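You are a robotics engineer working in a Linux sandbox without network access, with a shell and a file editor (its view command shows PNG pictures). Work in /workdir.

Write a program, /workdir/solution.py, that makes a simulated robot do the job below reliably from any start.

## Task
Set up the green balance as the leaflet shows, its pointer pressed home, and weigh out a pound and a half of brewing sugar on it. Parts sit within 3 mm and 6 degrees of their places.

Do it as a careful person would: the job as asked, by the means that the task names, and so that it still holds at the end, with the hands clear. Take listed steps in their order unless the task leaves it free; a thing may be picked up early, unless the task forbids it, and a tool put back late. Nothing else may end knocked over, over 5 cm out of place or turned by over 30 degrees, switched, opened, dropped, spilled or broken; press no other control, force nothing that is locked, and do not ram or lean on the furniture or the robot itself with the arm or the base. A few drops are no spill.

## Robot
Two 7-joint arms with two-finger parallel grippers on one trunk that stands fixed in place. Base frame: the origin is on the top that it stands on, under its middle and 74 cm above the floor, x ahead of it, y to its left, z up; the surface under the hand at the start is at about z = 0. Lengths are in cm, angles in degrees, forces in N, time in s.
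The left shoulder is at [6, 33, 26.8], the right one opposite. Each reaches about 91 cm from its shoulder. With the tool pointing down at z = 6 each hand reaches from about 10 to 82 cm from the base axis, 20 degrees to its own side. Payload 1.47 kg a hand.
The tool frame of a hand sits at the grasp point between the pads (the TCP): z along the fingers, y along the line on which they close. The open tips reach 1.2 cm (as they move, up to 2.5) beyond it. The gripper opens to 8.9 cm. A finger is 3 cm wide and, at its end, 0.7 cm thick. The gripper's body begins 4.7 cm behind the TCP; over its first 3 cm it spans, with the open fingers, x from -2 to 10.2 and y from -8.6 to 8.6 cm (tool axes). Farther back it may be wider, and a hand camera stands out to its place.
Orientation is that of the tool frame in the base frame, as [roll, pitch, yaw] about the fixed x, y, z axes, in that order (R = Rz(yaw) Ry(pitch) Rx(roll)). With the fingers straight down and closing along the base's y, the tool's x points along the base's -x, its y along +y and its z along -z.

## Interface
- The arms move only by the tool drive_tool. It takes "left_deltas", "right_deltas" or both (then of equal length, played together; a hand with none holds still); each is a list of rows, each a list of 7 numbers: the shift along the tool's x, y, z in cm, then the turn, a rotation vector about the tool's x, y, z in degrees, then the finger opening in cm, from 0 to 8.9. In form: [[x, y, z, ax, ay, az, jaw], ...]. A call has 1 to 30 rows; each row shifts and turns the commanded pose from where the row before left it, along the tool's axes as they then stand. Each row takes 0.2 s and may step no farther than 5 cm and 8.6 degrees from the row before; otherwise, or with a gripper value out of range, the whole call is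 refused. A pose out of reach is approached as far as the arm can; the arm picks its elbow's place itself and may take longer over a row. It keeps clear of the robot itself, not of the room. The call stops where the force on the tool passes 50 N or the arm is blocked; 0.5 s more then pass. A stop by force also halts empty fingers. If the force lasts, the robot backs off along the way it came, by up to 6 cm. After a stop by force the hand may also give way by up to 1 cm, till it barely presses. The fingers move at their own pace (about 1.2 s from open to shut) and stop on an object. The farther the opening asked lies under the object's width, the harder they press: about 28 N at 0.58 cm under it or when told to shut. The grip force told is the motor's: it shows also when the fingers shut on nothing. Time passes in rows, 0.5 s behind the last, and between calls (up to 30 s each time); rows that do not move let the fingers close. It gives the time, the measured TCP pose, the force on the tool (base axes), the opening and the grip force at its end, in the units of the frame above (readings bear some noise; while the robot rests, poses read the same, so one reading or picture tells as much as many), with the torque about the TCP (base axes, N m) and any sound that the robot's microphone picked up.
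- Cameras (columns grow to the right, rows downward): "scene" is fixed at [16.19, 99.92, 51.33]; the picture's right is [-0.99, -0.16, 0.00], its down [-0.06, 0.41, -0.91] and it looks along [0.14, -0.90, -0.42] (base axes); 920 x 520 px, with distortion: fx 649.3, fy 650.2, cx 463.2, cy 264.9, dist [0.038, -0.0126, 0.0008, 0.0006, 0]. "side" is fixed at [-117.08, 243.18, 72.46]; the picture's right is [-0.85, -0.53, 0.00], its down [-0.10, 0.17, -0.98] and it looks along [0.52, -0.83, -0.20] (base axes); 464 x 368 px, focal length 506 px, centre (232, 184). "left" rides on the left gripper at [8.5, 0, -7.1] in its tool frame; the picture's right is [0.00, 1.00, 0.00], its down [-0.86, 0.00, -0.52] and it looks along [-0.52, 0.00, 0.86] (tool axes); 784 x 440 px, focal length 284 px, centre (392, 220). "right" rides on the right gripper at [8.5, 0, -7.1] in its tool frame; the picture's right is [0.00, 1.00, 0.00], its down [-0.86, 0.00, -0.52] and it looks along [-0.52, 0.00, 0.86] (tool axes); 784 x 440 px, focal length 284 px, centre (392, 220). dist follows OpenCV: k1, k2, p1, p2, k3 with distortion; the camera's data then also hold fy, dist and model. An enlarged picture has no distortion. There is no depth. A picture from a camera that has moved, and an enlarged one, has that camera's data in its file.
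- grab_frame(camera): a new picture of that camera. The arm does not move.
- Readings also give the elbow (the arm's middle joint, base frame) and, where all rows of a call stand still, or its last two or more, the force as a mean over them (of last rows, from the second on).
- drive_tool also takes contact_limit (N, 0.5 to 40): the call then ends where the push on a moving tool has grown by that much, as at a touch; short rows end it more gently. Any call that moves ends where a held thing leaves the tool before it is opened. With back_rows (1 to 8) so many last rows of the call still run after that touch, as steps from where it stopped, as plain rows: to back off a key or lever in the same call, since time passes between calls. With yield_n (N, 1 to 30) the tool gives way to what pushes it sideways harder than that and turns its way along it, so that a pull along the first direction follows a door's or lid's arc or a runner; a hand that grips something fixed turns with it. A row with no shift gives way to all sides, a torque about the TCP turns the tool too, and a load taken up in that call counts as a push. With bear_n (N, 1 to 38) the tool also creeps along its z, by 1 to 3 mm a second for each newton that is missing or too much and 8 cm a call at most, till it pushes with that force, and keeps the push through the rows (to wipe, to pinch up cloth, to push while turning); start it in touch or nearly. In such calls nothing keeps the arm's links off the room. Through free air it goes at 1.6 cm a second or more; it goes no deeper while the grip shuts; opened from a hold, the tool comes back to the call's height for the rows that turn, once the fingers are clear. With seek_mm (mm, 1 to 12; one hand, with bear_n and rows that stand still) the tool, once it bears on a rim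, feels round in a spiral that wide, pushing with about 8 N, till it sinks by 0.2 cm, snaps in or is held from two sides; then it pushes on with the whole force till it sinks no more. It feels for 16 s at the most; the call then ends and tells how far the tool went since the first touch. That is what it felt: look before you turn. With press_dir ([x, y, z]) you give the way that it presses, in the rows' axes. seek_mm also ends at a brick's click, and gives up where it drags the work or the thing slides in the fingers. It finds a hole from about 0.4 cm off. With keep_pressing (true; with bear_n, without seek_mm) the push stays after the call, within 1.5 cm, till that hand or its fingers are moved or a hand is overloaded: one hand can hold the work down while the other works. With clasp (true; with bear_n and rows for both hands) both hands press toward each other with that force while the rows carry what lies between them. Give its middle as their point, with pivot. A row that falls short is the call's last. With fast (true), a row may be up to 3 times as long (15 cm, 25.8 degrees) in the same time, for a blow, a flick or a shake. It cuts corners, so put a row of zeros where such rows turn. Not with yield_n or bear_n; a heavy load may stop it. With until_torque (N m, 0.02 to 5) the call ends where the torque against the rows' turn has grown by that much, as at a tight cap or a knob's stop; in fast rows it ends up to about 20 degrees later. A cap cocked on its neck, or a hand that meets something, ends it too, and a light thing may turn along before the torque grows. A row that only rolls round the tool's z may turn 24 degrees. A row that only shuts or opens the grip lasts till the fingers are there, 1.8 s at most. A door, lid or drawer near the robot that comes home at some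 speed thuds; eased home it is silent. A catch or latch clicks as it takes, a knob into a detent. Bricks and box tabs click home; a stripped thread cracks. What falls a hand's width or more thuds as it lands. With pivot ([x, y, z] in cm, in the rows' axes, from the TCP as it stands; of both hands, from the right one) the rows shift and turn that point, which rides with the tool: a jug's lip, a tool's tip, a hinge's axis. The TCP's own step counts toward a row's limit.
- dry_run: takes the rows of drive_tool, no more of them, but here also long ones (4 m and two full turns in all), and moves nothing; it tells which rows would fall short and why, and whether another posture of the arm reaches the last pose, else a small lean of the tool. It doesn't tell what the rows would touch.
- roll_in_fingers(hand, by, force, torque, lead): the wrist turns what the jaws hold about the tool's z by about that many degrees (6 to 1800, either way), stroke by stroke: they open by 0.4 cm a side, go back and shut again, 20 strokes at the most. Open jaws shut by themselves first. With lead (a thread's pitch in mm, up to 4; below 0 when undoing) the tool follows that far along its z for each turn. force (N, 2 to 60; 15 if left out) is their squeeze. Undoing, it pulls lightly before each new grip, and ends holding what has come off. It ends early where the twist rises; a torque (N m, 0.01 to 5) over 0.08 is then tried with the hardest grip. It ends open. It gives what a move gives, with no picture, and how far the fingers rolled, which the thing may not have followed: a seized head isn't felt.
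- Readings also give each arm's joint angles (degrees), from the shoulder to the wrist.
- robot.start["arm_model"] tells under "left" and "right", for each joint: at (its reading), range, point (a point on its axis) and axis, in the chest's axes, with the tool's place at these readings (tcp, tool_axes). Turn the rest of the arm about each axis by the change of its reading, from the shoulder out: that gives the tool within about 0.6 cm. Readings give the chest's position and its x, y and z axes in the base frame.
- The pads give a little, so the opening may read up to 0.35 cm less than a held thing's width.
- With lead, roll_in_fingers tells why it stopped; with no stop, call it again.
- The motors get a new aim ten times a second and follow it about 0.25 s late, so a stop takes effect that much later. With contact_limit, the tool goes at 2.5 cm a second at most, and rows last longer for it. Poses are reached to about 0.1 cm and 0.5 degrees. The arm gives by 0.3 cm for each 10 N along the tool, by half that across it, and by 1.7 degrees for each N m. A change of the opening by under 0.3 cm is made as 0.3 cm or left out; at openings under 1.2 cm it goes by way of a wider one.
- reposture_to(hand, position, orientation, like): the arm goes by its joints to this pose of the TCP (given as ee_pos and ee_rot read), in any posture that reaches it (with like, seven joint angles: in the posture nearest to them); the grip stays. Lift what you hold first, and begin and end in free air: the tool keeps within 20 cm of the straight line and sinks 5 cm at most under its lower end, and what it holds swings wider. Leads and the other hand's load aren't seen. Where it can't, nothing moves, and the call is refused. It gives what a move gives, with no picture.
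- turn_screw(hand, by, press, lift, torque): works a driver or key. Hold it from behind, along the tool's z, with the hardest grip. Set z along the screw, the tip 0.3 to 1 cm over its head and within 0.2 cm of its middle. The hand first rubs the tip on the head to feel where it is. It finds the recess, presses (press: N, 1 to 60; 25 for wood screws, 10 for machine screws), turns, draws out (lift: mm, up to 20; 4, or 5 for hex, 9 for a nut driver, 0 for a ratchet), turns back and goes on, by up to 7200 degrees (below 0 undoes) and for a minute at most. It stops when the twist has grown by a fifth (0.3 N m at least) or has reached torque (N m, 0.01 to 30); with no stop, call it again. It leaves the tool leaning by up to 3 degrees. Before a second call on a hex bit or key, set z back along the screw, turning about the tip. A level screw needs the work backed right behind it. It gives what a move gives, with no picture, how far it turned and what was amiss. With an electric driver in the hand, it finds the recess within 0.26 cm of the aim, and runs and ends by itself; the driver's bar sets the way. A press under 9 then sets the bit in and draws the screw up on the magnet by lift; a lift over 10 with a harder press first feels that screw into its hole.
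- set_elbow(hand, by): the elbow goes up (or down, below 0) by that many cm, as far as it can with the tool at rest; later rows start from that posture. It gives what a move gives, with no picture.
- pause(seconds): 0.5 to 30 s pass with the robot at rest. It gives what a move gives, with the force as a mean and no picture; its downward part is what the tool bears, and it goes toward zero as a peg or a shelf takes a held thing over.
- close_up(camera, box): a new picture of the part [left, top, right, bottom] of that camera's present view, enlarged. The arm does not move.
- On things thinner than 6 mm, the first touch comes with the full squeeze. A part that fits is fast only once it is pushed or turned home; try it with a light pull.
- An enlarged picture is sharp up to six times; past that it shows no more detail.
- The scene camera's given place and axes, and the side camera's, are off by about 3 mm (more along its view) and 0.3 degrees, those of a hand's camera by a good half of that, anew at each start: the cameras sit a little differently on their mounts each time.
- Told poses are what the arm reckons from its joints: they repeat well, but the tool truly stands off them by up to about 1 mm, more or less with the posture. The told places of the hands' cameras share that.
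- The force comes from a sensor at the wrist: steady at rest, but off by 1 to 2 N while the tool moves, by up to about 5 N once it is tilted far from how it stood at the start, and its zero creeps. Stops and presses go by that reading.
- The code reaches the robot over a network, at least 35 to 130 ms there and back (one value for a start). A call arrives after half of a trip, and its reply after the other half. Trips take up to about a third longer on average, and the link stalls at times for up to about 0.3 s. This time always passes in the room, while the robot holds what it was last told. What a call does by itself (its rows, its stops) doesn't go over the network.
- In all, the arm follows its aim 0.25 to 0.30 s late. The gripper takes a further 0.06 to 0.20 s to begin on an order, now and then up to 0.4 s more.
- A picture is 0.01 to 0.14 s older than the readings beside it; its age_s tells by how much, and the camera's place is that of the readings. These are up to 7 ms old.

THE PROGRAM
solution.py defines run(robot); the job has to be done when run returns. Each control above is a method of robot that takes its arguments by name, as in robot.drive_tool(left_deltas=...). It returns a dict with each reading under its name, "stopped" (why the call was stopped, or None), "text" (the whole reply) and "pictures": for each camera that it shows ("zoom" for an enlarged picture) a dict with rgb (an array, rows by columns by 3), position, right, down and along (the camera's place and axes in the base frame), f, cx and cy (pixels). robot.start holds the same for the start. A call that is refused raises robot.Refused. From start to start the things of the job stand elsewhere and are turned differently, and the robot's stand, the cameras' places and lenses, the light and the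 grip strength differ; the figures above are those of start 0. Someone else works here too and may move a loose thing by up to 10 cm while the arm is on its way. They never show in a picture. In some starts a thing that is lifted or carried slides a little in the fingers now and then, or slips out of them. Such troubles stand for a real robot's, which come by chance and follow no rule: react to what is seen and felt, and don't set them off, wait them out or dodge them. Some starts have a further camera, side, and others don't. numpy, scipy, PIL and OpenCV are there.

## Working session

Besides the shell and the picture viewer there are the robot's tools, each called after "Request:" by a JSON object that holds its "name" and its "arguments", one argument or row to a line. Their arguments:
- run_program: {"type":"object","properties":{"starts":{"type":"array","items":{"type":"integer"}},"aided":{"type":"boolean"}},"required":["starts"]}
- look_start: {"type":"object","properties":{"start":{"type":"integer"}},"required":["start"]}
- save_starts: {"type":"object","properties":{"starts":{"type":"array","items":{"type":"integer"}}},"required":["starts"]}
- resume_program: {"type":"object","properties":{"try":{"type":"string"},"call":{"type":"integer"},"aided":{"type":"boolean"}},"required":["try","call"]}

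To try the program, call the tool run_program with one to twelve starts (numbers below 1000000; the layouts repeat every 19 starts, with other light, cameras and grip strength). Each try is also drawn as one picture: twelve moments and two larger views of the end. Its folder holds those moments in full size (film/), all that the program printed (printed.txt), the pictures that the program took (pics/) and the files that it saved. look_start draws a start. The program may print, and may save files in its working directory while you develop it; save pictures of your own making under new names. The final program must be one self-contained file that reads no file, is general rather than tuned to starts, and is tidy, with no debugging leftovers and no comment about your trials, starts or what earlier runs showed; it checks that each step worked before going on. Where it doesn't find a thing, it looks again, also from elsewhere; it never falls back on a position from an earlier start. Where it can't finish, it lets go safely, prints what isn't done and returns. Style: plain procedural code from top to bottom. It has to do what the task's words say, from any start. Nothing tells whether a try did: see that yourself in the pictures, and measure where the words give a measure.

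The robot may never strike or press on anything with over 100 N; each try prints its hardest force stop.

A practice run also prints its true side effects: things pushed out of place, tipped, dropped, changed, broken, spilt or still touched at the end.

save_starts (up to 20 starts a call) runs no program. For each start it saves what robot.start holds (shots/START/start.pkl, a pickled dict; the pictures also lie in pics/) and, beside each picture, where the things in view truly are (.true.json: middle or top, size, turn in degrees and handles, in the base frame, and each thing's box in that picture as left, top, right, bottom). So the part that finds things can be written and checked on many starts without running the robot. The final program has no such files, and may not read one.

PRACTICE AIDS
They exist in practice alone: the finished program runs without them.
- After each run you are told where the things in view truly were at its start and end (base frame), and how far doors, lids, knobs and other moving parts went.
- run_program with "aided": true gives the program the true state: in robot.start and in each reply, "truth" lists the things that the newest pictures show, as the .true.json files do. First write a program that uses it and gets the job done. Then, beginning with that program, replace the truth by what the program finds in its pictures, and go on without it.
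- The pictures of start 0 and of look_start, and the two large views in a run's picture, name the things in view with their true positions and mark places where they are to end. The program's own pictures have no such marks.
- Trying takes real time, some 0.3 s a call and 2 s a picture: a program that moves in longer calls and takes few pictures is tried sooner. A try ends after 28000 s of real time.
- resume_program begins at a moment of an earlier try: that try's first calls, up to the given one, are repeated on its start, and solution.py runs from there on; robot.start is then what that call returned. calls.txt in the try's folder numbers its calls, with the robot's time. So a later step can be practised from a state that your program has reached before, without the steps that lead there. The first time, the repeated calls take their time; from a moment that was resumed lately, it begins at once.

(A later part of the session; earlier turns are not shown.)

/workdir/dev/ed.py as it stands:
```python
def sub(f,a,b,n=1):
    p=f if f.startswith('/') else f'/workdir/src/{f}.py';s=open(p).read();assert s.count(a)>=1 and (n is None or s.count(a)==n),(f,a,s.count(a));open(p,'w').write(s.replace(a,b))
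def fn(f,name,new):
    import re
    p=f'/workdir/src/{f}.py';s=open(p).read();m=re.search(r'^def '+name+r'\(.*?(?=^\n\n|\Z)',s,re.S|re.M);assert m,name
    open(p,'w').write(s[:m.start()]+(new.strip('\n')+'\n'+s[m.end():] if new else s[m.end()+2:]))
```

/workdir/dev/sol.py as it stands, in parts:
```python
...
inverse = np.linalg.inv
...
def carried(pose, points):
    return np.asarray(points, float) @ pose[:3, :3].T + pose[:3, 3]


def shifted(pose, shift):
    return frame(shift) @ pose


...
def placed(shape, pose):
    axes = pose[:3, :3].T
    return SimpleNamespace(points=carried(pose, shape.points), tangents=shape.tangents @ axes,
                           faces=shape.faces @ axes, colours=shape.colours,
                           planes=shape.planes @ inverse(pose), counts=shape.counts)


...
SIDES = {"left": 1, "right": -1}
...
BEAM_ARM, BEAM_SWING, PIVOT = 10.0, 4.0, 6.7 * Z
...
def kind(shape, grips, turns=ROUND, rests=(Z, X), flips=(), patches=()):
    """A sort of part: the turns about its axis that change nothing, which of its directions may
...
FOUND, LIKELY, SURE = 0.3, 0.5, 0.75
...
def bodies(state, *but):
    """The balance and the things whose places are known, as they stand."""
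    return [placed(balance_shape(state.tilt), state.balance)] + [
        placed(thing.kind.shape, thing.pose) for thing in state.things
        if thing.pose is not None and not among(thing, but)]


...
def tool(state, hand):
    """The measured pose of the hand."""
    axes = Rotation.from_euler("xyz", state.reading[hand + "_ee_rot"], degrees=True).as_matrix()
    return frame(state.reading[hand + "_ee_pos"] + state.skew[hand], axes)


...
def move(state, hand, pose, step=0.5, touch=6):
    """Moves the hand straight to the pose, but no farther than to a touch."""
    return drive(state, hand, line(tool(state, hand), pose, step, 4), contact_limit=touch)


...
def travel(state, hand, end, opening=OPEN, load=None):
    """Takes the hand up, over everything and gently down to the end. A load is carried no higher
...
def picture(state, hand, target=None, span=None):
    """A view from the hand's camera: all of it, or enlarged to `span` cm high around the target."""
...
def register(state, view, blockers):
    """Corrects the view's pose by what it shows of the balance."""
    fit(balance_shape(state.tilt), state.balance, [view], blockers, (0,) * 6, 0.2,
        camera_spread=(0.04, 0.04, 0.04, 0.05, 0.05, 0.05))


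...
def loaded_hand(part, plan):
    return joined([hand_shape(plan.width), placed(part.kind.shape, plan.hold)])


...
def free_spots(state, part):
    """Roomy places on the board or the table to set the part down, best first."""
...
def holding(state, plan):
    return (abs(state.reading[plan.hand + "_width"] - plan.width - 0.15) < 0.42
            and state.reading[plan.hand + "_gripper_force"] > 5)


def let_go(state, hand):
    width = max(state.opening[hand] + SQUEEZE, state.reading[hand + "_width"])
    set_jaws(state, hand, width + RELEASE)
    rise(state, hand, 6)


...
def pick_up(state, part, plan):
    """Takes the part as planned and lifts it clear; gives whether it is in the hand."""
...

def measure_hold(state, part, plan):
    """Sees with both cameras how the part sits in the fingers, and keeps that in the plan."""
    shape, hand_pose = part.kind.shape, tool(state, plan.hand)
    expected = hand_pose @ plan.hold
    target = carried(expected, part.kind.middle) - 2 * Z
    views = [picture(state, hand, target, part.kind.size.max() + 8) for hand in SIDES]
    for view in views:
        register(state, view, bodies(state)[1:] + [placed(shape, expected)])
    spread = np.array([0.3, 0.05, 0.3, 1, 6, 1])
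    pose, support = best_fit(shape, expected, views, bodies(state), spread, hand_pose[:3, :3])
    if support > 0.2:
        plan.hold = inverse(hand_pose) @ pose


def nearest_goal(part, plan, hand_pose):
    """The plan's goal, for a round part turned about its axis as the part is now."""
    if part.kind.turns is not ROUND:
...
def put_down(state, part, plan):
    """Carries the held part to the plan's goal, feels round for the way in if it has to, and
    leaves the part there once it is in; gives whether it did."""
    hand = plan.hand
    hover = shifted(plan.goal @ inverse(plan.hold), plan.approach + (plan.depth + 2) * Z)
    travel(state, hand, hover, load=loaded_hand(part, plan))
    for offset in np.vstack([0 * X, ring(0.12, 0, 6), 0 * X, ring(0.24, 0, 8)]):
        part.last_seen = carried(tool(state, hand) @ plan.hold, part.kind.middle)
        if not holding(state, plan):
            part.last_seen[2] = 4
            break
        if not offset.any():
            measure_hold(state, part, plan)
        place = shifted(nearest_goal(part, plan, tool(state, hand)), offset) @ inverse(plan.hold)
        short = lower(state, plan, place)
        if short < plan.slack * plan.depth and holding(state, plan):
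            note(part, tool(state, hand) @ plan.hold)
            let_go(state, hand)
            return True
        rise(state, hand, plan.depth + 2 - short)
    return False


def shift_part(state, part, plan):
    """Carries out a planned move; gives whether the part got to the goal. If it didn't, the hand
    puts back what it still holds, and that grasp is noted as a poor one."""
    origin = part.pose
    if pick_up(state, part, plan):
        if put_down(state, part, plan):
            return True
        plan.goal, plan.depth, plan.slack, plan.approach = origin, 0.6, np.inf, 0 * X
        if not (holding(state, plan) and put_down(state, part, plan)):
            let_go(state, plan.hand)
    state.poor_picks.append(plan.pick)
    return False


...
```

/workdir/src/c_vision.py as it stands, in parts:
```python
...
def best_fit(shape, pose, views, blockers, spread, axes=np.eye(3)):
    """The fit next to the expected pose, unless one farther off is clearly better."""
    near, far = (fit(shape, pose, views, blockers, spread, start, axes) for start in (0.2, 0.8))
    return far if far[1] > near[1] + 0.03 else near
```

```bash
cd /workdir && cat src/e_motion.py src/f_look.py
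```

```text
# ---------------------------------------------------------------------------------------------
# Moving the hands
# ---------------------------------------------------------------------------------------------

LOW_FLOOR, HIGH_FLOOR = 3.5, 14.5
JOINT_STEPS = np.array([4, 5, 6, 6, 10, 8, 14])
ROBOT = joined([solid("", ring(8, 0, 12) + foot, ring(8, 60, 12) + foot, spacing=2)
                for foot in ([0, 0, 0], [6, 33, 0], [6, -33, 0])])


def tool(state, hand):
    """The measured pose of the hand."""
    axes = Rotation.from_euler("xyz", state.reading[hand + "_ee_rot"], degrees=True).as_matrix()
    return frame(state.reading[hand + "_ee_pos"] + state.skew[hand], axes)


def hand_body(state, hand):
    opening = np.clip(round(state.reading[hand + "_width"], 1), 0, OPEN)
    return placed(hand_shape(opening), tool(state, hand))


def wrist(hand, poses):
    """Where the wrist lies from the shoulder, for one pose of the hand or many."""
    return poses[..., :3, 3] - 25 * poses[..., :3, 2] - SHOULDERS[hand]


def twist_of(hand, poses):
    """How far the wrist is turned from the middle of its range."""
    yaw = np.arctan2(-poses[..., 1, 0] - poses[..., 0, 1], poses[..., 1, 1] - poses[..., 0, 0])
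    azimuth = bearing(poses[..., :3, 3] - SHOULDERS[hand])
    return wrap(np.degrees(yaw) - azimuth - 175 * SIDES[hand])


def line(start, end, step=3.0, sweep=7.0):
    distance, angle = apart(start, end)
    count = int(np.ceil(max(distance / step, angle / sweep) - 1e-6))
    vector = turn_of(start[:3, :3].T @ end[:3, :3])
    return [frame(start[:3, 3] + share * (end - start)[:3, 3], start[:3, :3] @ turn(share * vector))
            for share in np.linspace(0, 1, count + 1)[1:]]


def gap(body, obstacles):
    """The least distance between the body and the obstacles, as far as it is under 1.5 cm."""
    least = 1.5
    low, high = body.points.min(axis=0) - least, body.points.max(axis=0) + least
    middle, half = (low + high) / 2, (high - low) / 2
    for other in obstacles:
        beyond = other.planes @ [*middle, 1] - np.abs(other.planes[:, :3]) @ half
        if least > -0.3 and per_solid(np.maximum, beyond, other).min() < 0:
            near = other.points[(np.abs(other.points - middle) < half).all(axis=1)]
            least = min(least, distances(body.points, other).min(),
                        distances(near, body).min(initial=least))
    return least


def fixtures(state, hand):
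    """What the hand has to keep off besides the things: the room, the robot and its idle hand."""
    return [state.room, ROBOT, placed(hand_shape(OPEN), lookout(state, OTHER[hand]))]


def rows_through(poses, opening):
    steps = [inverse(before) @ after for before, after in zip(poses, poses[1:])]
    return [np.r_[step[:3, 3], turn_of(step[:3, :3]), opening].tolist() for step in steps]


def play(state, hand, poses, **options):
    rows = rows_through(poses, state.opening[hand])
    state.reading = state.robot.drive_tool(**{hand + "_deltas": rows}, **options)


def drive(state, hand, path, **guard):
    """Moves the hand through the poses; gives why it didn't get to the last one, or None."""
    for first in range(0, len(path), 26):
        now, ahead = tool(state, hand), path[first:first + 26]
        play(state, hand, [now, *line(now, ahead[0], 4.9, 8.5), *ahead[1:], ahead[-1], ahead[-1]],
             **guard)
        distance, angle = apart(ahead[-1], tool(state, hand))
        if state.reading["stopped"] or distance > 0.8 or angle > 3:
            return state.reading["stopped"] or "the hand fell short"
    return None


def move(state, hand, pose, step=0.5, touch=6):
    """Moves the hand straight to the pose, but no farther than to a touch."""
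    return drive(state, hand, line(tool(state, hand), pose, step, 4), contact_limit=touch)


def rise(state, hand, height):
    return move(state, hand, shifted(tool(state, hand), height * Z), touch=15)


def set_jaws(state, hand, opening):
    state.opening[hand] = float(np.clip(opening, 0, OPEN))
    play(state, hand, [frame()] * 4)


def arm_at(state, hand, angles):
    """The pose of the hand at these joint angles, and the place and the axis of each joint."""
    model = state.robot.start["arm_model"][hand]
    link, places, axes = frame(state.robot.start["chest position"] + state.skew[hand]), [], []
    turns = turn((angles - model["at"])[:, None] * model["axis"])
    for rotation, point, axis in zip(turns, model["point"], model["axis"]):
        places.append(carried(link, point))
        axes.append(link[:3, :3] @ axis)
        link = link @ frame(point - rotation @ point, rotation)
    return SimpleNamespace(hand=link @ frame(model["tcp"], np.transpose(model["tool_axes"])),
                           places=np.array(places), axes=np.array(axes))


def posture(state, hand, pose, like=None):
    """Joint angles that bring the hand to the pose, or near it, with the elbow no farther out
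    than the shoulder: those next to `like`, or else those that twist the arm least."""
    side, stiffness = SIDES[hand], np.full(7, 0.025)
    low, high = np.transpose(state.robot.start["arm_model"][hand]["range"]) + [[5], [-5]]
    if like is None:
        like = np.r_[-side * bearing(wrist(hand, pose)), 0, 0, 130, 0, 50,
                     side * twist_of(hand, pose)]
        stiffness *= [0.1, 0.1, 1, 0.1, 0.7, 0.1, 0.1]
    angles = like
    for _ in range(40):
        arm = arm_at(state, hand, angles)
        shift, spin = (pose - arm.hand)[:3, 3], turn_of(pose[:3, :3] @ arm.hand[:3, :3].T)
        speeds = np.radians(np.cross(arm.axes, arm.hand[:3, 3] - arm.places)).T
        flare = max(0, side * (arm.places[3] - SHOULDERS[hand])[1] - 1)
        flaring = side * np.radians(np.cross(arm.axes, arm.places[3] - arm.places))[:3, 1]
        excess = angles - np.clip(angles, low, high)
        step = np.linalg.lstsq(
            np.vstack([2 * speeds, 0.4 * arm.axes.T, np.r_[flaring * (flare > 0), np.zeros(4)],
                       np.diag(excess != 0), np.diag(stiffness), 0.03 * np.eye(7)]),
            np.r_[2 * shift, 0.4 * spin, -flare, -excess, stiffness * (like - angles), np.zeros(7)],
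            rcond=None)[0]
        angles = angles + step / max(1, length(step) / 25)
        if length(step) < 0.2:
            break
    return np.clip(angles, low, high)


def glide(state, hand, path, stride=8):
    """Takes the arm through a path of joint angles in free air, leaving out those that lie on the
    straight way between others; gives why it didn't get to the end, or None."""
    path = np.array([state.reading[hand + "_joint angles"], *path])
    while len(path) > 1:
        for count in range(min(stride, len(path) - 1), 0, -1):
            changes = (path[:count + 1] - path[0]) / JOINT_STEPS
            along = unit(changes[-1])
            if length(changes - np.outer(changes @ along, along), axis=1).max() < 0.35:
                break
        path = path[count:]
        pose = arm_at(state, hand, path[0]).hand
        try:
            state.reading = state.robot.reposture_to(
                hand=hand, position=(pose[:3, 3] - state.skew[hand]).tolist(), like=path[0].tolist(),
                orientation=Rotation.from_matrix(pose[:3, :3]).as_euler("xyz", True).tolist())
            stopped = state.reading["stopped"]
        except state.robot.Refused:
            stopped = move(state, hand, pose, touch=10)
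        if stopped:
            return stopped
    return None


def at_height(pose, height):
    return shifted(pose, (height - pose[2, 3]) * Z)


def clear_height(state, moving, pose, floor):
    """How low the pose may come down from above with the moving shape well clear of the things."""
    obstacles = bodies(state) + [placed(LEAFLET, state.balance)]
    lowest = floor + pose[2, 3] - carried(pose, moving.points)[:, 2].min()
    for height in lowest + np.arange(24, -1, -1.5):
        if gap(placed(moving, at_height(pose, height)), obstacles) < 1.4:
            return height + 1.5
    return lowest


def transit(state, hand, moving, end, low):
    """Joint angles that take the moving shape from above the hand's place to above the end. They
    change evenly, but for what it takes to keep off the walls and above the things."""
    first, last = np.array(state.reading[hand + "_joint angles"]), posture(state, hand, end)
    even = np.linspace(first, last, int(length((last - first) / JOINT_STEPS)) + 2)
    poses = [tool(state, hand), *(arm_at(state, hand, angles).hand for angles in even[1:-1]), end]
    for pose, _ in itertools.product(poses[1:-1], range(6)):
        if gap(placed(moving, at_height(pose, 25)), fixtures(state, hand)) < 1.3:
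            pose[:2, 3] += 2 * unit((state.balance - pose)[:2, 3])
    needs = [clear_height(state, moving, pose, LOW_FLOOR if low else HIGH_FLOOR) for pose in poses]
    needs[0], needs[-1] = max(needs[0], poses[0][2, 3]), max(needs[-1], end[2, 3])
    path = []
    for index, (pose, angles) in enumerate(zip(poses, even)):
        top = min(max(needs[:index + 2]), max(needs[max(index - 1, 0):])) if low else max(needs)
        climb = np.linspace(needs[index], top, int(np.ceil((top - needs[index]) / 4)) + 1)
        for height in climb[1:] if index == 0 else climb[::-1] if pose is end else [top]:
            path.append(posture(state, hand, at_height(pose, height), angles))
    return needs[0], path


def travel(state, hand, end, opening=OPEN, load=None):
    """Takes the hand up, over everything and gently down to the end. A load is carried no higher
    than it must be, as long as the places of all other things are known."""
    low = load and sum(thing.pose is None for thing in state.things) == 1
    height, path = transit(state, hand, load or hand_shape(opening), end, low)
    start = tool(state, hand)
    stopped = drive(state, hand, line(start, at_height(start, height), 2))
    if not load and opening != state.opening[hand]:
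        set_jaws(state, hand, opening)
    stopped = stopped or glide(state, hand, path, 4 if load else 8)
    return stopped or (move(state, hand, end) if apart(tool(state, hand), end)[0] > 0.9 else None)


def eye_pose(hand, eye, roll=0.0):
    """The hand's pose that has its camera look down and a little ahead from the eye, or from as
    near to it as the arm reaches."""
    out = (eye - SHOULDERS[hand]) * [1, 1, 0]
    eye = eye - unit(out) * max(0, length(out) + eye[2] / 2 - 70)
    yaw = SIDES[hand] * max(0, SIDES[hand] * bearing(out) + 32)
    axes = turn(roll * X) @ turn(yaw * Z) @ turn(20 * Y) @ DOWN
    return frame(eye - axes @ CAMERA[:3, 3], axes)


def lookout(state, hand):
    """Where the idle hand waits, with the balance in its camera's view."""
    return eye_pose(hand, carried(state.balance, [2, 34 * SIDES[hand], 37]), -20 * SIDES[hand])


def stand_aside(state, hand):
    if apart(tool(state, hand), lookout(state, hand))[0] > 1:
        travel(state, hand, lookout(state, hand))


# ---------------------------------------------------------------------------------------------
# Looking around
# ---------------------------------------------------------------------------------------------

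def picture(state, hand, target=None, span=None):
    """A view from the hand's camera: all of it, or enlarged to `span` cm high around the target."""
    if target is None:
        taken = state.robot.grab_frame(camera=hand)["pictures"][hand]
    else:
        local = carried(inverse(tool(state, hand) @ CAMERA), target)
        depth = max(local[2], 1)
        half = PICTURE / 2 * np.clip(span * FOCAL / depth / PICTURE[1], 1 / 6, 1)
        centre = np.clip(PICTURE / 2 + FOCAL * local[:2] / depth, half, PICTURE - half)
        part = np.r_[centre - half, centre + half].astype(int).tolist()
        taken = state.robot.close_up(camera=hand, box=part)["pictures"]["zoom"]
    view = view_of(taken, state.white[hand], state.mount[hand])
    view.pose = shifted(view.pose, state.skew[hand])
    view.hands = [hand_body(state, side) for side in SIDES]
    return view


def view_from(state, hand, spot, target=None, span=None):
    """Takes the camera to a spot in the balance's frame and gives its view from there."""
    stand_aside(state, OTHER[hand])
    travel(state, hand, eye_pose(hand, carried(state.balance, spot)))
    return picture(state, hand, target, span)


def register(state, view, blockers):
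    """Corrects the view's pose by what it shows of the balance."""
    fit(balance_shape(state.tilt), state.balance, [view], blockers, (0,) * 6, 0.2,
        camera_spread=(0.04, 0.04, 0.04, 0.05, 0.05, 0.05))


def green_base(views):
    """The rough pose of the balance: where the views best show a green oblong like its base."""
    grid = np.mgrid[5:75:0.5, -55:55:0.5, 2.7:3][:, :, :, 0].transpose(1, 2, 0)
    around = np.mgrid[-18:18.1:0.5, -18:18.1:0.5].transpose(1, 2, 0)
    green = np.mean([sampled(view, view.maps["green"], grid) for view in views], axis=0)
    options = []
    for yaw in range(-40, 41, 4):
        local = np.abs(around @ turn(yaw * Z)[:2, :2])
        template = 2.0 * (local < [5, 13.5]).all(axis=2) - (local < [7, 15.5]).all(axis=2)
        match = cv2.filter2D(green, -1, template, borderType=cv2.BORDER_CONSTANT)
        options.append((match.max(), yaw, *grid.reshape(-1, 3)[match.argmax(), :2]))
    _, yaw, x, y = max(options)
    return frame([x, y, 0], turn(yaw * Z))


def find_balance(state):
    """Finds the balance from one height after another, and takes the cameras' white from the
    grey board around it."""
    for ahead, height in ((36, 48), (30, 42), (44, 54), (28, 56)):
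        for hand, side in SIDES.items():
            angles = posture(state, hand, eye_pose(hand, np.r_[ahead, 24 * side, height]))
            glide(state, hand, np.linspace(state.reading[hand + "_joint angles"], angles, 6), 2)
            state.white[hand] = np.array([1.06, 1.0, 0.94])
        views = [picture(state, hand) for hand in SIDES]
        board = carried(green_base(views), corners(range(-10, 21), range(-38, 39), [BOARD_TOP]))
        for hand, view in zip(SIDES, views):
            greys = np.vstack([sampled(view, view.rgb, board)[in_frame(view, board)], 0 * X]) + 1
            state.white[hand] *= np.median(greys / greys[:, 1:2], axis=0)
        views = [picture(state, hand) for hand in SIDES]
        rough = green_base(views)
        fits = [fit(balance_shape(0), rough @ frame(along * Y), [view], [], (2, 2, 0, 0, 0, 5), 0.8)
                for view in views for along in (-2, 0, 2)]
        state.balance, support = max(fits, key=lambda result: result[1])
        if support > FOUND:
            state.room = placed(LEAFLET, state.balance)
            return True
    return False


def calibrate(state, hand):
    """Learns how the hand's camera sits and how the hand stands off, by viewing the balance with
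    the wrist turned either way; gives views of the hand's half of the bench."""
    side = SIDES[hand]
    stand_aside(state, OTHER[hand])
    close = []
    for yaw, spot in ((180, (4, 3 * side, 28)), (180, (4, -6 * side, 40)), (10, (-4, 0, 28))):
        axes = turn(yaw * side * Z) @ turn(10 * Y) @ DOWN
        travel(state, hand, frame(carried(state.balance, spot) - axes @ CAMERA[:3, 3], axes))
        close.append(picture(state, hand, carried(state.balance, 5 * Z), 19))
    wide = overview(state, hand)
    pose, _ = fit(balance_shape(0), state.balance, close + wide, [], (1, 1, 0, 0, 0, 0.3), 0.6,
                  camera_spread=(0.2, 0.2, 0.3, 0.2, 0.2, 0.2))
    state.mount[hand] = inverse(wide[0].told) @ wide[0].pose
    state.skew[hand] = state.balance[:3, 3] - pose[:3, 3]
    state.balance = frame(state.balance[:3, 3], pose[:3, :3])
    for view in wide:
        view.pose = shifted(view.pose, state.skew[hand])
    return wide


def overview(state, hand, again=False):
    spots = ((-3, 2), (15, 20), (2, 32)) if again else ((12, 5), (-2, 18), (11, 35))
    return [view_from(state, hand, (x, y * SIDES[hand], 46)) for x, y in spots]


def find_walls(state, views):
    """Adds a wall to the room on each side where the wood of the bench ends at a pale surface."""
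    solids = [LEAFLET]
    for out, across, start in ((X, Y, 24), (Y, X, 42), (-Y, X, 42)):
        reaches = np.arange(start, start + 45, 0.5)
        along = np.r_[-50:-30, 30:45] if out is X else np.arange(-15, 15)
        points = carried(state.balance, reaches[:, None, None] * out + along[:, None] * across)
        seen = np.array([visible(view, points.reshape(-1, 3), [state.room]) for view in views])
        pale = np.array([sampled(view, view.maps["cream"], points) for view in views])
        seen = seen.reshape(pale.shape)
        shares = (pale * seen).sum(axis=(0, 2)) / (seen.sum(axis=(0, 2)) + 1)
        wall = np.convolve(shares > 0.35, np.ones(8), "valid") == 8
        if wall.any():
            near = reaches[wall.argmax()] - 1.5
            solids.append(placed(box("", [near, near + 20], [-90, 90], [-5, 90], 30),
                                 frame(axes=turn(bearing(out) * Z))))
    state.room = placed(joined(solids), state.balance)


def note(thing, pose):
    thing.pose = pose
    if pose is not None:
        thing.last_seen = carried(pose, thing.kind.middle)


def find_missing(state, views):
    """Looks for every thing whose place isn't known, the large ones first."""
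    for thing in sorted(state.things, key=lambda thing: -thing.kind.size.prod()):
        if thing.pose is None:
            note(thing, search(state, thing, views).pose)


def nearer_hand(state, point):
    return "left" if carried(inverse(state.balance), point)[1] > -1 else "right"


def views_around(state, point, span, spin=0):
    """Three views of the point from above and around it, enlarged to the span."""
    hand = nearer_hand(state, point)
    side = SIDES[hand]
    x, y, z = carried(inverse(state.balance), point)
    middle = np.r_[np.clip(x - 2, -2, 9), side * np.clip(side * y, 0, 33), max(40, 31 + 1.2 * z)]
    return [view_from(state, hand, middle + turn((spin + angle) * Z) @ X * [11, 13 * side, 0],
                      point, span) for angle in (120, 240, 0)]


def look_closely(state, thing, spin):
    """Measures the thing's pose from enlarged views that have it in their middle; gives the fit."""
    for _ in range(2):
        aim = thing.last_seen
        views = views_around(state, aim, thing.kind.size.max() + 8, spin)
        best = search(state, thing, views, [thing.pose])
        note(thing, best.pose)
        if length(thing.last_seen - aim) < 3:
            break
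    return best


def locate(state, thing):
    """Finds the thing: where it was, then around there, then all over the bench. A doubtful find
    is taken only if no better one turns up."""
    finds, spot = [], thing.last_seen
    for attempt in range(5):
        if attempt:
            thing.pose = None
            find_missing(state, views_around(state, spot, 40, 20 * attempt)
                         if attempt % 2 and spot is not None else
                         [view for hand in SIDES for view in overview(state, hand, attempt < 3)])
        if thing.pose is not None:
            finds.append(look_closely(state, thing, 30 * attempt))
            if finds[-1].score > LIKELY:
                break
    note(thing, max(finds, key=lambda find: find.score).pose if finds else None)
    return thing.pose is not None


def has_moved(state, thing, view):
    """Whether the view shows that the thing is no longer where it was."""
    others = bodies(state, thing)
    if visible(view, carried(thing.pose, thing.kind.shape.points), others).mean() < 0.7:
        return False
    return fit(thing.kind.shape, thing.pose, [view], others, (0.1, 0.1, 0, 0, 0, 2), 0.2)[1] < 0.2


def check_neighbours(state, thing):
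    """Finds again those of the other loose things that have been moved."""
    view = picture(state, nearer_hand(state, thing.last_seen))
    for other in state.things:
        if other is not thing and other.pose is not None and not other.seated:
            if has_moved(state, other, view):
                locate(state, other)
```

```bash
cd /workdir && cat src/g_plan.py; cat dev/dbg.py; cat dev/build.py; cat dev/ed.py
```

```text
# ---------------------------------------------------------------------------------------------
# Choosing grasps
# ---------------------------------------------------------------------------------------------

SQUEEZE, RELEASE = 0.55, 0.9
EASY, HARD = 7.0, 14.0


def strain(hand, poses):
    """How awkward each pose is for the arm."""
    lean = np.degrees(np.arccos(np.clip(-poses[..., 2, 2], -1, 1)))
    out = wrist(hand, poses)
    return ((lean / 45) ** 2 + HARD * (lean > 75) + 0.5 * ramp(poses[..., 2, 0], 0, -0.5)
            + 4 * ramp(length(out[..., :2], axis=-1), 22, 12)
            + 4 * ramp(length(out, axis=-1), 56, 68)
            + 3 * ramp(np.abs(twist_of(hand, poses)), 145, 178))


def tightness(distance, least, roomy):
    return 3 * ramp(distance, roomy, least) ** 2 + HARD * (distance < least)


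def grasps(sort, pose):
    """The ways to take the part as it lies, with the finger tips above its underside: a cost, the
    grip's width and the hand's pose."""
    floor = carried(pose, sort.shape.points)[:, 2].min()
    for choice in sort.grips:
        point, closing = carried(pose, choice.point), pose[:3, :3] @ choice.closing
        aheads = turn(np.outer(range(0, 360, 10), closing)) @ pose[:3, 0 if choice.closing is Z else 2]
        for ahead, side in itertools.product(aheads[aheads[:, 2] < -0.3], (1, -1)):
            across = np.cross(side * closing, ahead)
            axes = np.column_stack([across, side * closing, ahead])
            sag = 1.35 * abs(across[2]) + (choice.width / 2 + 1) * abs(closing[2])
            for rank, (depth, offset) in enumerate(choice.bites):
                tips = point + depth * ahead + np.copysign(offset, across[2] + 1e-6) * across
                if tips[2] - sag > floor:
                    yield (choice.cost + 1.5 * rank / len(choice.bites), choice.width,
                           frame(tips - tip(choice.width) * ahead, axes))


def crowding(state, pose, openings, obstacles, roomy):
    """The cost of having the hand at the pose, from how near it comes to anything."""
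    cost = 0.0
    for opening in openings:
        if cost < HARD:
            hand = placed(hand_shape(opening), pose)
            floor = tightness((hand.points[:, 2] - ground(state, hand.points)).min(), 0.04, 0.16)
            cost = max(cost, floor + (floor < HARD and tightness(gap(hand, obstacles), 0.06, roomy)))
    return cost


def way_out(moving, pose, obstacles, least):
    """The cheapest first step for the moving shape from the pose to free air, with its cost."""
    steps = [4 * Z, -5 * pose[:3, 2]] + [0.7 * Z + 5 * spoke for spoke in spokes(45, 360)]
    best = (np.inf, None)
    for step, cost in zip(steps, [0, 0.2] + [1] * 8):
        if cost < best[0]:
            distance = min(gap(placed(moving, shifted(pose, shift)), obstacles)
                           for shift in (step / 2, step, step + 2 * Z, step + 4 * Z, step + 7 * Z))
            best = min(best, (cost + tightness(distance, least, least + 0.5), step), key=lambda way: way[0])
    return best


def loaded_hand(part, plan):
    return joined([hand_shape(plan.width), placed(part.kind.shape, plan.hold)])


def in_reach(state, hand, pick, place):
    """Whether the arm reaches the pick and the place, with its wrist clear of all things, and
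    gets to them without meeting the robot."""
    stand_aside(state, OTHER[hand])
    poses, angles = [tool(state, hand)], state.reading[hand + "_joint angles"]
    for pose in (pick, place):
        before, angles = angles, posture(state, hand, pose)
        arm = arm_at(state, hand, angles)
        distance, angle = apart(arm.hand, pose)
        room = distances(arm.places[5:], joined(bodies(state) + [state.room])).min()
        if distance > 0.5 or angle > 4 or min(room, arm.places[5:, 2].min()) < 5.5:
            return False
        for between in np.linspace(before, angles, 7)[1:]:
            passing = arm_at(state, hand, between).hand
            poses.append(at_height(passing, max(passing[2, 3] + 6, 20)))
        poses += [pose, poses[-1]]
    try:
        reply = state.robot.dry_run(**{hand + "_deltas": rows_through(poses, OPEN)})
    except state.robot.Refused:
        return False
    return "would meet" not in reply["text"]


def pick_cost(state, part, plan, body, obstacles):
    """The cost of having the jaws round the part's body, and how far to open them for it."""
    best = (np.inf, OPEN)
    if gap(hand_shape(plan.width), [placed(part.kind.shape, plan.hold)]) < -0.15:
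        return best
    for margin, cost in ((2.2, 0), (1, 0.5), (3.4, 1)):
        opening = min(OPEN, plan.width + margin)
        if cost < best[0] and gap(placed(hand_shape(opening), plan.pick), [body]) > 0.12:
            cost += crowding(state, plan.pick, (plan.width, opening), obstacles, 0.7)
            best = min(best, (cost, opening))
    return best


def place_cost(state, plan, place, obstacles):
    """The cost of letting go at the place and rising from it, and of hiding the part's foot from
    the other hand's camera there."""
    cost = crowding(state, place, (plan.width, plan.width + RELEASE), obstacles, 0.3)
    for height in (2, 5) if cost < HARD else ():
        cost = max(cost, crowding(state, shifted(place, height * Z), (plan.width + RELEASE,),
                                  obstacles, 0.3))
    if cost < HARD and plan.goal[2, 3] > PIVOT[2]:
        eye = (inverse(place) @ lookout(state, OTHER[plan.hand]) @ CAMERA)[:3, 3]
        cost += 2 * hidden(eye, carried(plan.hold, ring(0.7, 0.5, 6)), hand_shape(plan.width)).mean()
    return cost


def plan_move(state, part, pose, goals, limit, ignored=()):
    """The cheapest way to take the part from the pose to one of the goals (each a cost and a
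    pose), or None if all cost more than the limit. There is a cost for each hand, grasp and goal;
    the dear checks are made one by one on whichever is still the cheapest."""
    body, middle = placed(part.kind.shape, pose), carried(pose, part.kind.middle)
    on_balance = body.points[:, 2].min() > 7 and pose[2, 2] > 0.95
    obstacles = {hand: bodies(state, part, *ignored) + fixtures(state, hand) for hand in SIDES}
    grip_costs, widths, picks = map(np.array, zip(*grasps(part.kind, pose)))
    for poor in state.poor_picks:
        grip_costs += 2 * (np.abs(picks - poor) < [0.45, 0.45, 0.45, 2]).all(axis=(1, 2))
    goal_costs, ends = map(np.array, zip(*goals))
    places = ends @ (inverse(pose) @ picks)[:, None]
    marks = (places * np.sqrt(np.arange(2, 18)).reshape(4, 4)).sum(axis=(2, 3)) + widths[:, None]
    costs = np.array([
        (grip_costs + strain(hand, picks))[:, None] + goal_costs + strain(hand, places)
        + np.abs(twist_of(hand, places) - twist_of(hand, picks)[:, None]) / 500
        + 1.5 * (hand != nearer_hand(state, middle))
        + max(0, -side * carried(inverse(state.balance), middle)[1]) / 10
        for hand, side in SIDES.items()])
    openings, ways, judged, misses = {}, {}, np.zeros(costs.shape, bool), 0
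    while costs.min() < limit and misses < 20:
        side, grasp, goal = np.unravel_index(costs.argmin(), costs.shape)
        hand, place = list(SIDES)[side], places[grasp, goal]
        plan = SimpleNamespace(hand=hand, width=widths[grasp], pick=picks[grasp], goal=ends[goal],
                               hold=inverse(picks[grasp]) @ pose, cost=costs[side, grasp, goal],
                               depth=0.6, slack=0.9, approach=np.zeros(3),
                               opening=openings.get((hand, grasp)))
        if plan.opening is None:
            cost, openings[hand, grasp] = pick_cost(state, part, plan, body, obstacles[hand])
            costs[side, grasp] += cost
        elif not judged[side, grasp, goal]:
            same = np.abs(marks - marks[grasp, goal]) < 1e-7
            costs[side, same] += place_cost(state, plan, place, obstacles[hand])
            judged[side, same] = True
        elif (hand, grasp) not in ways:
            cost_in, way_in = way_out(hand_shape(plan.opening), plan.pick, obstacles[hand] + [body], 0.05)
            cost_up, way_up = ((0, 4 * Z) if on_balance
                               else way_out(loaded_hand(part, plan), plan.pick, obstacles[hand], -0.2))
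            costs[side, grasp] += cost_in + cost_up
            ways[hand, grasp] = way_in, way_up
        elif in_reach(state, hand, plan.pick, place):
            plan.way_in, plan.way_up = ways[hand, grasp]
            return plan
        else:
            misses += 1
            costs[side, (np.abs(picks - plan.pick)[:, None, :3, :3].max(axis=(2, 3)) < 0.15)
                  & (np.abs(places - place)[..., :3, :3].max(axis=(2, 3)) < 0.3)] = np.inf
    return None


def seat_goals(state, part):
    """The poses in which the part may be let go at its seat."""
    depth = part.seat.mouth - part.seat.place[2]
    return [(4 * (lift / depth) ** 2, seat_pose(state, part) @ frame(lift * Z, turn(angle * Z)))
            for angle in part.kind.turns for lift in part.seat.lifts]


def room_at(state, part, points):
    """How far the other things are from the points and from the air above them."""
    others = joined(bodies(state, part) + [state.room, ROBOT])
    return np.min([distances(points + z * Z, others) for z in (0.2, 1.5, 8)], axis=0)


def free_spots(state, part):
    """Roomy places on the board or the table to set the part down, best first."""
    points = carried(state.balance, corners(range(-8, 30, 2), range(-52, 45, 2), [0]))
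    radius = part.kind.size.max() / 2
    edges = np.array([ground(state, points + (radius + 0.5) * spoke) for spoke in spokes(90, 360)])
    points = (points + edges[0, :, None] * Z)[(edges == edges[0]).all(axis=0)]
    room = room_at(state, part, points) - radius
    reach = np.min([length((points - shoulder)[:, :2], axis=1) for shoulder in SHOULDERS.values()], axis=0)
    scores = np.minimum(room, 7) - length(points - part.last_seen, axis=1) / 12 + np.minimum(reach, 36) / 4
    spots = []
    for index in np.argsort(-scores):
        if room[index] > 1 and all(length(points[index] - spot) > 8 for spot in spots):
            spots.append(points[index])
    return spots[:3]


def resting_goals(sort, spot, up, yaws=ROUND):
    """Poses of the part at rest on the spot with its direction `up` upward."""
    middle = spot + abs(sort.size @ up) / 2 * Z
    return [(0, frame(middle, turn(yaw * Z) @ turn(swing(up, Z))) @ frame(-sort.middle)) for yaw in yaws]


def can_lift(state, part, limit, ignored=()):
    return plan_move(state, part, part.pose, [(0, shifted(part.pose, 20 * Z))], limit, ignored)


def plan_relay(state, part):
    """A move to a pose on the bench from which the part is easier to take to its seat."""
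    sort, spots = part.kind, free_spots(state, part) if can_lift(state, part, HARD) else []
    for spot in spots if among(Z, sort.rests) else ():
        plan = plan_move(state, part, part.pose, resting_goals(sort, spot, Z), EASY)
        if plan:
            return plan
    sides = [side * up for up in sort.rests if up is not Z for side in (1, -1)]
    for spot, heading in itertools.product(spots if sides else (), (180, 135, 225, 90, 270)):
        up = max(sides, key=lambda side: part.pose[2, :3] @ side)
        goals = resting_goals(sort, spot, up, [heading - bearing(turn(swing(up, Z)) @ Z)])
        plan = plan_move(state, part, part.pose, goals, HARD)
        if plan and plan_move(state, part, plan.goal, seat_goals(state, part), EASY):
            return plan
    return None


def plan_clearing(state, part):
    """Another part of the job that is in this one's way, and a move that sets it aside."""
    others = [other for other in state.things if other.seat and other.pose is not None
              and not other.seated and other is not part]
    for other in sorted(others, key=lambda other: length(other.last_seen - part.last_seen))[:3]:
        if can_lift(state, part, HARD, [other]):
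            for spot in free_spots(state, other):
                plan = plan_move(state, other, other.pose, resting_goals(other.kind, spot, Z), HARD)
                if plan:
                    return other, plan
    return part, None


def plan_nudge(state, part):
    """A stroke of the finger tips, from behind the part, that pushes it towards more room."""
    body, pushes = placed(part.kind.shape, part.pose), np.array(spokes(30, 360))
    foot = np.r_[part.last_seen[:2], body.points[:, 2].min() + 0.3]
    room = room_at(state, part, foot + 4 * pushes) + state.random.uniform(0, 1, len(pushes))
    for push in pushes[np.argsort(-room)[:7]]:
        if gap(placed(body, frame(2 * push + 0.5 * Z)), bodies(state, part) + [state.room]) > 0:
            behind = foot - np.outer(np.arange(0.5, 12, 0.6), push)
            behind = behind[distances(behind + 0.4 * Z, body) > 0.2][:4]
            strokes = kind(body, [grip(point, spoke, 0.0, ((0, 0), (0, 1.35)), index / 2)
                                  for index, point in enumerate(behind) for spoke in spokes(15)])
            plan = plan_move(state, thing_of(part.name, strokes), frame(), [(0, frame(5 * push))],
                             HARD, [part])
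            if plan:
                return plan
    return None


# ---- development logging (not part of the final program)
import pickle as _pk, time as _time, traceback as _tb, os as _os
np.set_printoptions(precision=2, suppress=True, linewidth=200)
_G = SimpleNamespace(calls=[], f=None, state=None, truth=[], fits=[], arm={h: [] for h in SIDES}, t0=_time.time())
def _log(*a): print(f'[{len(_G.calls)}]', *a, file=_G.f, flush=True)
def _ps(k, P):
    if P is None: return 'None'
    return '%s tilt %.0f yaw %.0f' % (carried(P, k.middle), length(swing(P[:3, 2], Z)), bearing(P[:3, 2] if abs(P[2, 2]) < .7 else P[:3, 0]))
def _hs(P): return '%s lean %.0f@%.0f cam %.0f' % (P[:3, 3], length(swing(Z, -P[:3, 2])), bearing(-P[:3, 2]), bearing(P[:3, 0]))
_KEY = {'pan': 'brass pan', 'weight dish': 'dish'}
def _tr(th, P):
    key = 'brewing' if 'brewing' in th.name else 'granul' if 'granul' in th.name else _KEY.get(th.name, th.name)
    c = [t for t in _G.truth if key in t['name']]
    if not c: return ''
    if P is None: return 'TRUE ' + str([(t['centre'], t['tilt']) for t in c])
    m = carried(P, th.kind.middle) + (0 if key != 'pointer' else 0); t = min(c, key=lambda t: length(t['centre'] - m))
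    return 'err %s true tilt %s yaw %s' % (m - t['centre'], t['tilt'], t['yaw'])
class _Rec:
    def __init__(s, robot): s.r = robot; s.Refused = robot.Refused; s.start = robot.start
    def __getattr__(s, n):
        def call(**k):
            try: r = getattr(s.r, n)(**k)
            except s.r.Refused as e:
                _G.calls.append((n, k, None)); _log('REFUSED', n, k.get('hand'), np.array(k.get('position', 0)), str(e)[:200]); raise
            q = dict(r); q['pictures'] = {c: {**p, 'rgb': cv2.imencode('.png', p['rgb'], [cv2.IMWRITE_PNG_COMPRESSION, 1])[1]} for c, p in (r.get('pictures') or {}).items()} if not _os.environ.get('REPLAY') else {}
            _G.calls.append((n, k, q))
            if r.get('truth') and n != 'dry_run': _G.truth = r['truth']
            if 'left_elbow' in r:
                for h in SIDES: _G.arm[h].append(r[h + '_elbow'] + r[h + '_joint angles'])
            if n == 'reposture_to' and (r['stopped'] or r.get('heard')): _log('   RSTOP', k['hand'], r[k['hand'] + '_ee_pos'], r['stopped'], r.get('heard'))
            if n == 'dry_run' and 'fall short' in r['text']: _log('   dry:', r['text'][:130].replace('\n', ' '))
            if n == 'drive_tool' and (r['stopped'] or r.get('heard') or 'bear_n' in k):
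                h = 'left' if 'left_deltas' in k else 'right'
                _log('   STOP' if r['stopped'] else '   ', h, r[h + '_ee_pos'], 'F', r[h + '_force'], 'w', r[h + '_width'], (r['stopped'] or '').replace('stopped in ', '').replace('the force on the tool ', '').replace(' hand): ', ' ')[:48], r.get('heard') or '', k.get('bear_n', ''))
            return r
        return call
def _wrap(name, after):
    f = globals().get(name)
    if f is None: return
    def g(*a, **k):
        t = _time.process_time(); n = len(_G.fits); pre = after(None, None, *a) if getattr(after, 'pre', 0) else None
        r = f(*a, **k); _G.recent = _G.fits[n:]; _G.pre = pre
        after(r, _time.process_time() - t, *a); return r
    globals()[name] = g
def _sup(): return ' '.join('%.2f' % s for _, s, _ in _G.recent)
_wrap('fit', lambda r, t, *a: _G.fits.append((r[0], r[1], (a if _os.environ.get('REPLAY') and _G.keep(len(_G.calls)) else None))))
DBG = []
_wrap('refined', lambda r, t, *a: DBG.extend(r))
_wrap('find_balance', lambda r, t, s: _log('balance', r, s.balance[:3, 3], _sup(), s.white))
_wrap('calibrate', lambda r, t, s, h: _log('cal', h, s.mount[h][:3, 3], turn_of(s.mount[h][:3, :3]), 'skew', s.skew[h], 'yaw %.2f' % bearing(s.balance[:3, 0]), _sup()))
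_wrap('find_walls', lambda r, t, s, v: _log('walls', [(p @ s.balance).round(1) for p in s.room.planes[s.room.counts[0]:] if (p @ s.balance)[3] > 0]))
_wrap('search', lambda r, t, s, th, *a: (_log(' search', th.name[:12], _ps(th.kind, r.pose), 'sup', np.array([max([d.score for d in DBG if d.flat == f], default=0) for f in (True, False)]), _tr(th, r.pose) if len(a[0]) < 4 else '', '%.0fs' % t), DBG.clear()))
_wrap('has_moved', lambda r, t, s, th, v: r and _log(' MOVED?', th.name, _sup()))
_wrap('plan_move', lambda r, t, s, th, *a: _log(' plan', th.name[:12], '%.0fs' % t, r and '%s cost %.1f w %.1f open %.1f pick %s place %s goal %s in %s up %s' % (r.hand, r.cost, r.width, r.opening, _hs(r.pick), _hs(r.goal @ inverse(r.hold)), r.goal[:3, 3], r.way_in.round(0), r.way_up.round(0))))
_wrap('pick_up', lambda r, t, s, th, p: _log(' pick', r, _sup(), _G.recent and carried(_G.recent[0][0], th.kind.middle) - th.last_seen, 'w', s.reading[p.hand + '_width'], s.reading[p.hand + '_gripper_force']))
def _mh(r, t, s, th, p):
    if t is None: return p.hold
    D = p.hold @ inverse(_G.pre); T = tool(s, p.hand)
    _log(' hold', _sup(), 'shift', carried(p.hold, th.kind.middle) - carried(_G.pre, th.kind.middle), turn_of(D[:3, :3]).round(1), _tr(th, T @ p.hold))
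_mh.pre = 1; _wrap('measure_hold', _mh)
_wrap('lower', lambda r, t, s, p, place: _log(' lower short %.2f of %.2f' % (r, p.depth), 'F', s.reading[p.hand + '_force'], 'off', (tool(s, p.hand) - place)[:2, 3]))
_wrap('put_down', lambda r, t, *a: r or _log(' put_down FAILED'))
_wrap('seat_error', lambda r, t, s, th: _log(' seat_error', th.name[:10], '%.2f' % r, _sup(), th.last_seen - carried(seat_pose(s, th), th.kind.middle), _ps(th.kind, th.pose), _tr(th, th.pose)))
_wrap('check_seat', lambda r, t, s, th: _log('==', th.name, th.seated, 'tries', th.tries, 't=%.0f' % s.reading['time']))
_wrap('review', lambda r, t, s: _log('== REVIEW tilt', s.tilt, _sup()[:25], [x.seated for x in s.things[:9]], [t['centre'][2] for t in _G.truth if 'spike' in t['name']]))
_wrap('nudge', lambda r, t, s, p: _log('== NUDGE', p.goal[:3, 3]))
_wrap('press_home', lambda r, t, *a: _log('== press', r))
_wrap('drive', lambda r, t, s, h, *a: r == 'the hand fell short' and _log('   FELL SHORT', h, _hs(tool(s, h)), s.reading['text'][-150:].replace('\n', ' ')))
_job = do_job
def do_job(state):
    _G.state = state; return _job(state)
_run = run
def run(robot):
    _G.f = _G.f or open('log.txt', 'w')
    try: _run(_Rec(robot))
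    except Exception:
        _log(_tb.format_exc()); print('CRASH')
    finally:
        for h in SIDES: _log('arm', h, np.min(_G.arm[h], 0).round().astype(int), np.max(_G.arm[h], 0).round().astype(int))
        _log('real %.0f cpu %.0f repostures %d' % (_time.time() - _G.t0, _time.process_time(), sum(c[0] == 'reposture_to' for c in _G.calls)))
        if not _os.environ.get('REPLAY'):
            _pk.dump(({k: v for k, v in robot.start.items() if k != 'pictures'}, _G.calls), open('rec.pkl', 'wb'))
import glob,sys
src=''.join(open(f).read() for f in sorted(glob.glob('/workdir/src/[a-y]_*.py'))).rstrip()+'\n'
open('/workdir/dev/sol.py','w').write(src)
if len(sys.argv)>1:
    open('/workdir/solution.py','w').write(src+''.join('\n\n'+open(f'/workdir/dev/{n}.py').read() for n in sys.argv[1:] if n!='final'))
def sub(f,a,b,n=1):
    p=f if f.startswith('/') else f'/workdir/src/{f}.py';s=open(p).read();assert s.count(a)>=1 and (n is None or s.count(a)==n),(f,a,s.count(a));open(p,'w').write(s.replace(a,b))
def fn(f,name,new):
    import re
    p=f'/workdir/src/{f}.py';s=open(p).read();m=re.search(r'^def '+name+r'\(.*?(?=^\n\n|\Z)',s,re.S|re.M);assert m,name
    open(p,'w').write(s[:m.start()]+(new.strip('\n')+'\n'+s[m.end():] if new else s[m.end()+2:]))
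```

```bash
cd /workdir && ls runs | tail -30; grep -h " hold " runs/01[1-3]*/log.txt | awk '{s=($5>$6)?$5:$6; print s}' | sort -n | uniq -c | head -30; grep -h " hold " runs/01[1-3]*/log.txt | awk '{s=($5>$6)?$5:$6; if (s<0.5) print}' | cut -c1-200
```

```text
007_start26
007_start29
007_start31
007_start33
007_start34
007_start35
007_start36
007_start37
008_start30
009_start23
009_start25
009_start30
010_start30
011_start38
011_start43
011_start44
011_start49
011_start51
012_start39
012_start45
012_start50
012_start52
012_start53
012_start55
012_start56
012_start57
013_start53
013_start54
013_start56
013_start76
      1 0.00
      2 0.15
      1 0.20
      2 0.21
      1 0.27
      1 0.49
      1 0.51
      1 0.54
      4 0.55
      3 0.56
      1 0.57
      2 0.58
      3 0.59
      5 0.60
      3 0.62
      8 0.63
      3 0.64
      3 0.65
      5 0.66
      3 0.67
      4 0.68
     11 0.69
     12 0.70
     17 0.71
     11 0.72
     10 0.73
     11 0.74
      3 0.75
      6 0.76
      8 0.77
[371]  hold 0.33 0.55 0.21 0.19 shift [-0.64  0.01  0.32] [-0.2 -3.6 -0.1] err [-0.14 -0.15  0.55] true tilt 15 yaw 25.0
[172]  hold 0.44 0.43 0.49 0.49 shift [-0.12 -0.02  0.02] [ 0.2 -1.  -0.2] err [-0.08 -0.46 -0.  ] true tilt 1 yaw -133.0
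[261]  hold 0.53 0.57 0.14 0.27 shift [-0.99  0.04  1.03] [-0.5 -1.8 -0.3] err [-0.42 -0.14 -0.35] true tilt 13 yaw -31.0
[459]  hold 0.35 0.40 0.05 0.15 shift [0. 0. 0.] [ 0. -0.  0.] err [-1.    0.66  2.25] true tilt 26 yaw -97.0
[378]  hold 0.51 0.43 0.20 0.21 shift [-0.57  0.01  0.46] [0.3 3.  0.1] err [0.14 0.44 0.65] true tilt 14 yaw 30.0
[385]  hold 0.53 0.42 0.20 0.15 shift [ 0.05 -0.01 -0.01] [-0.2 -0.1 -0. ] err [0.14 0.57 0.82] true tilt 17 yaw 30.0
[392]  hold 0.48 0.42 0.15 0.15 shift [0. 0. 0.] [ 0.  0. -0.] err [0.11 0.89 1.42] true tilt 24 yaw 29.0
[230]  hold 0.53 0.52 0.00 0.00 shift [0. 0. 0.] [-0.  0.  0.] err [-1.26  0.98 -1.55] true tilt 95 yaw -114.0
```

```bash
cd /workdir/dev && cat > /tmp/e1.py <<'EOF'
from ed import *
fn('h_steps','measure_hold','''
def measure_hold(state, part, plan):
    """Sees with both cameras how the part sits in the fingers, and keeps that in the plan; gives
    whether the part still sits about as it was taken."""
    shape, hand_pose = part.kind.shape, tool(state, plan.hand)
    expected = hand_pose @ plan.hold
    target = carried(expected, part.kind.middle) - 2 * Z
    views = [picture(state, hand, target, part.kind.size.max() + 8) for hand in SIDES]
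    for view in views:
        register(state, view, bodies(state)[1:] + [placed(shape, expected)])
    spread = np.array([0.3, 0.05, 0.3, 1, 6, 1])
    pose, support = best_fit(shape, expected, views, bodies(state), spread, hand_pose[:3, :3])
    if support > FOUND:
        plan.hold = inverse(hand_pose) @ pose
    return support > FOUND
''')
sub('h_steps','''        if not offset.any():
            measure_hold(state, part, plan)
''','''        if not offset.any() and not measure_hold(state, part, plan):
            break
''')
fn('h_steps','shift_part','''
def put_back(state, part, plan):
    """Lowers the held part till it touches, where it was lifted from or, if that was on the
    balance, on a free spot."""
    back = shifted(plan.pick, plan.way_up * [1, 1, 0])
    foot = (back @ plan.hold)[:3, 3]
    for spot in free_spots(state, part)[:1] if foot[2] > PIVOT[2] else ():
        back = shifted(back, spot - foot)
    travel(state, plan.hand, shifted(back, 7 * Z), load=loaded_hand(part, plan))
    move(state, plan.hand, back, 0.3, 3)
    part.last_seen = carried(tool(state, plan.hand) @ plan.hold, part.kind.middle)


def shift_part(state, part, plan):
    """Carries out a planned move; gives whether the part got to the goal. If it didn't, the hand
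    puts back what it still holds, and that grasp is noted as a poor one."""
    if pick_up(state, part, plan):
        if put_down(state, part, plan):
            return True
        if holding(state, plan):
            put_back(state, part, plan)
        let_go(state, plan.hand)
    state.poor_picks.append(plan.pick)
    return False
''')
EOF
PYTHONPATH=. python /tmp/e1.py && python build.py dbg && python -c "import sys; sys.path.insert(0,'/workdir'); import solution" && echo ok
```

```text
ok
```

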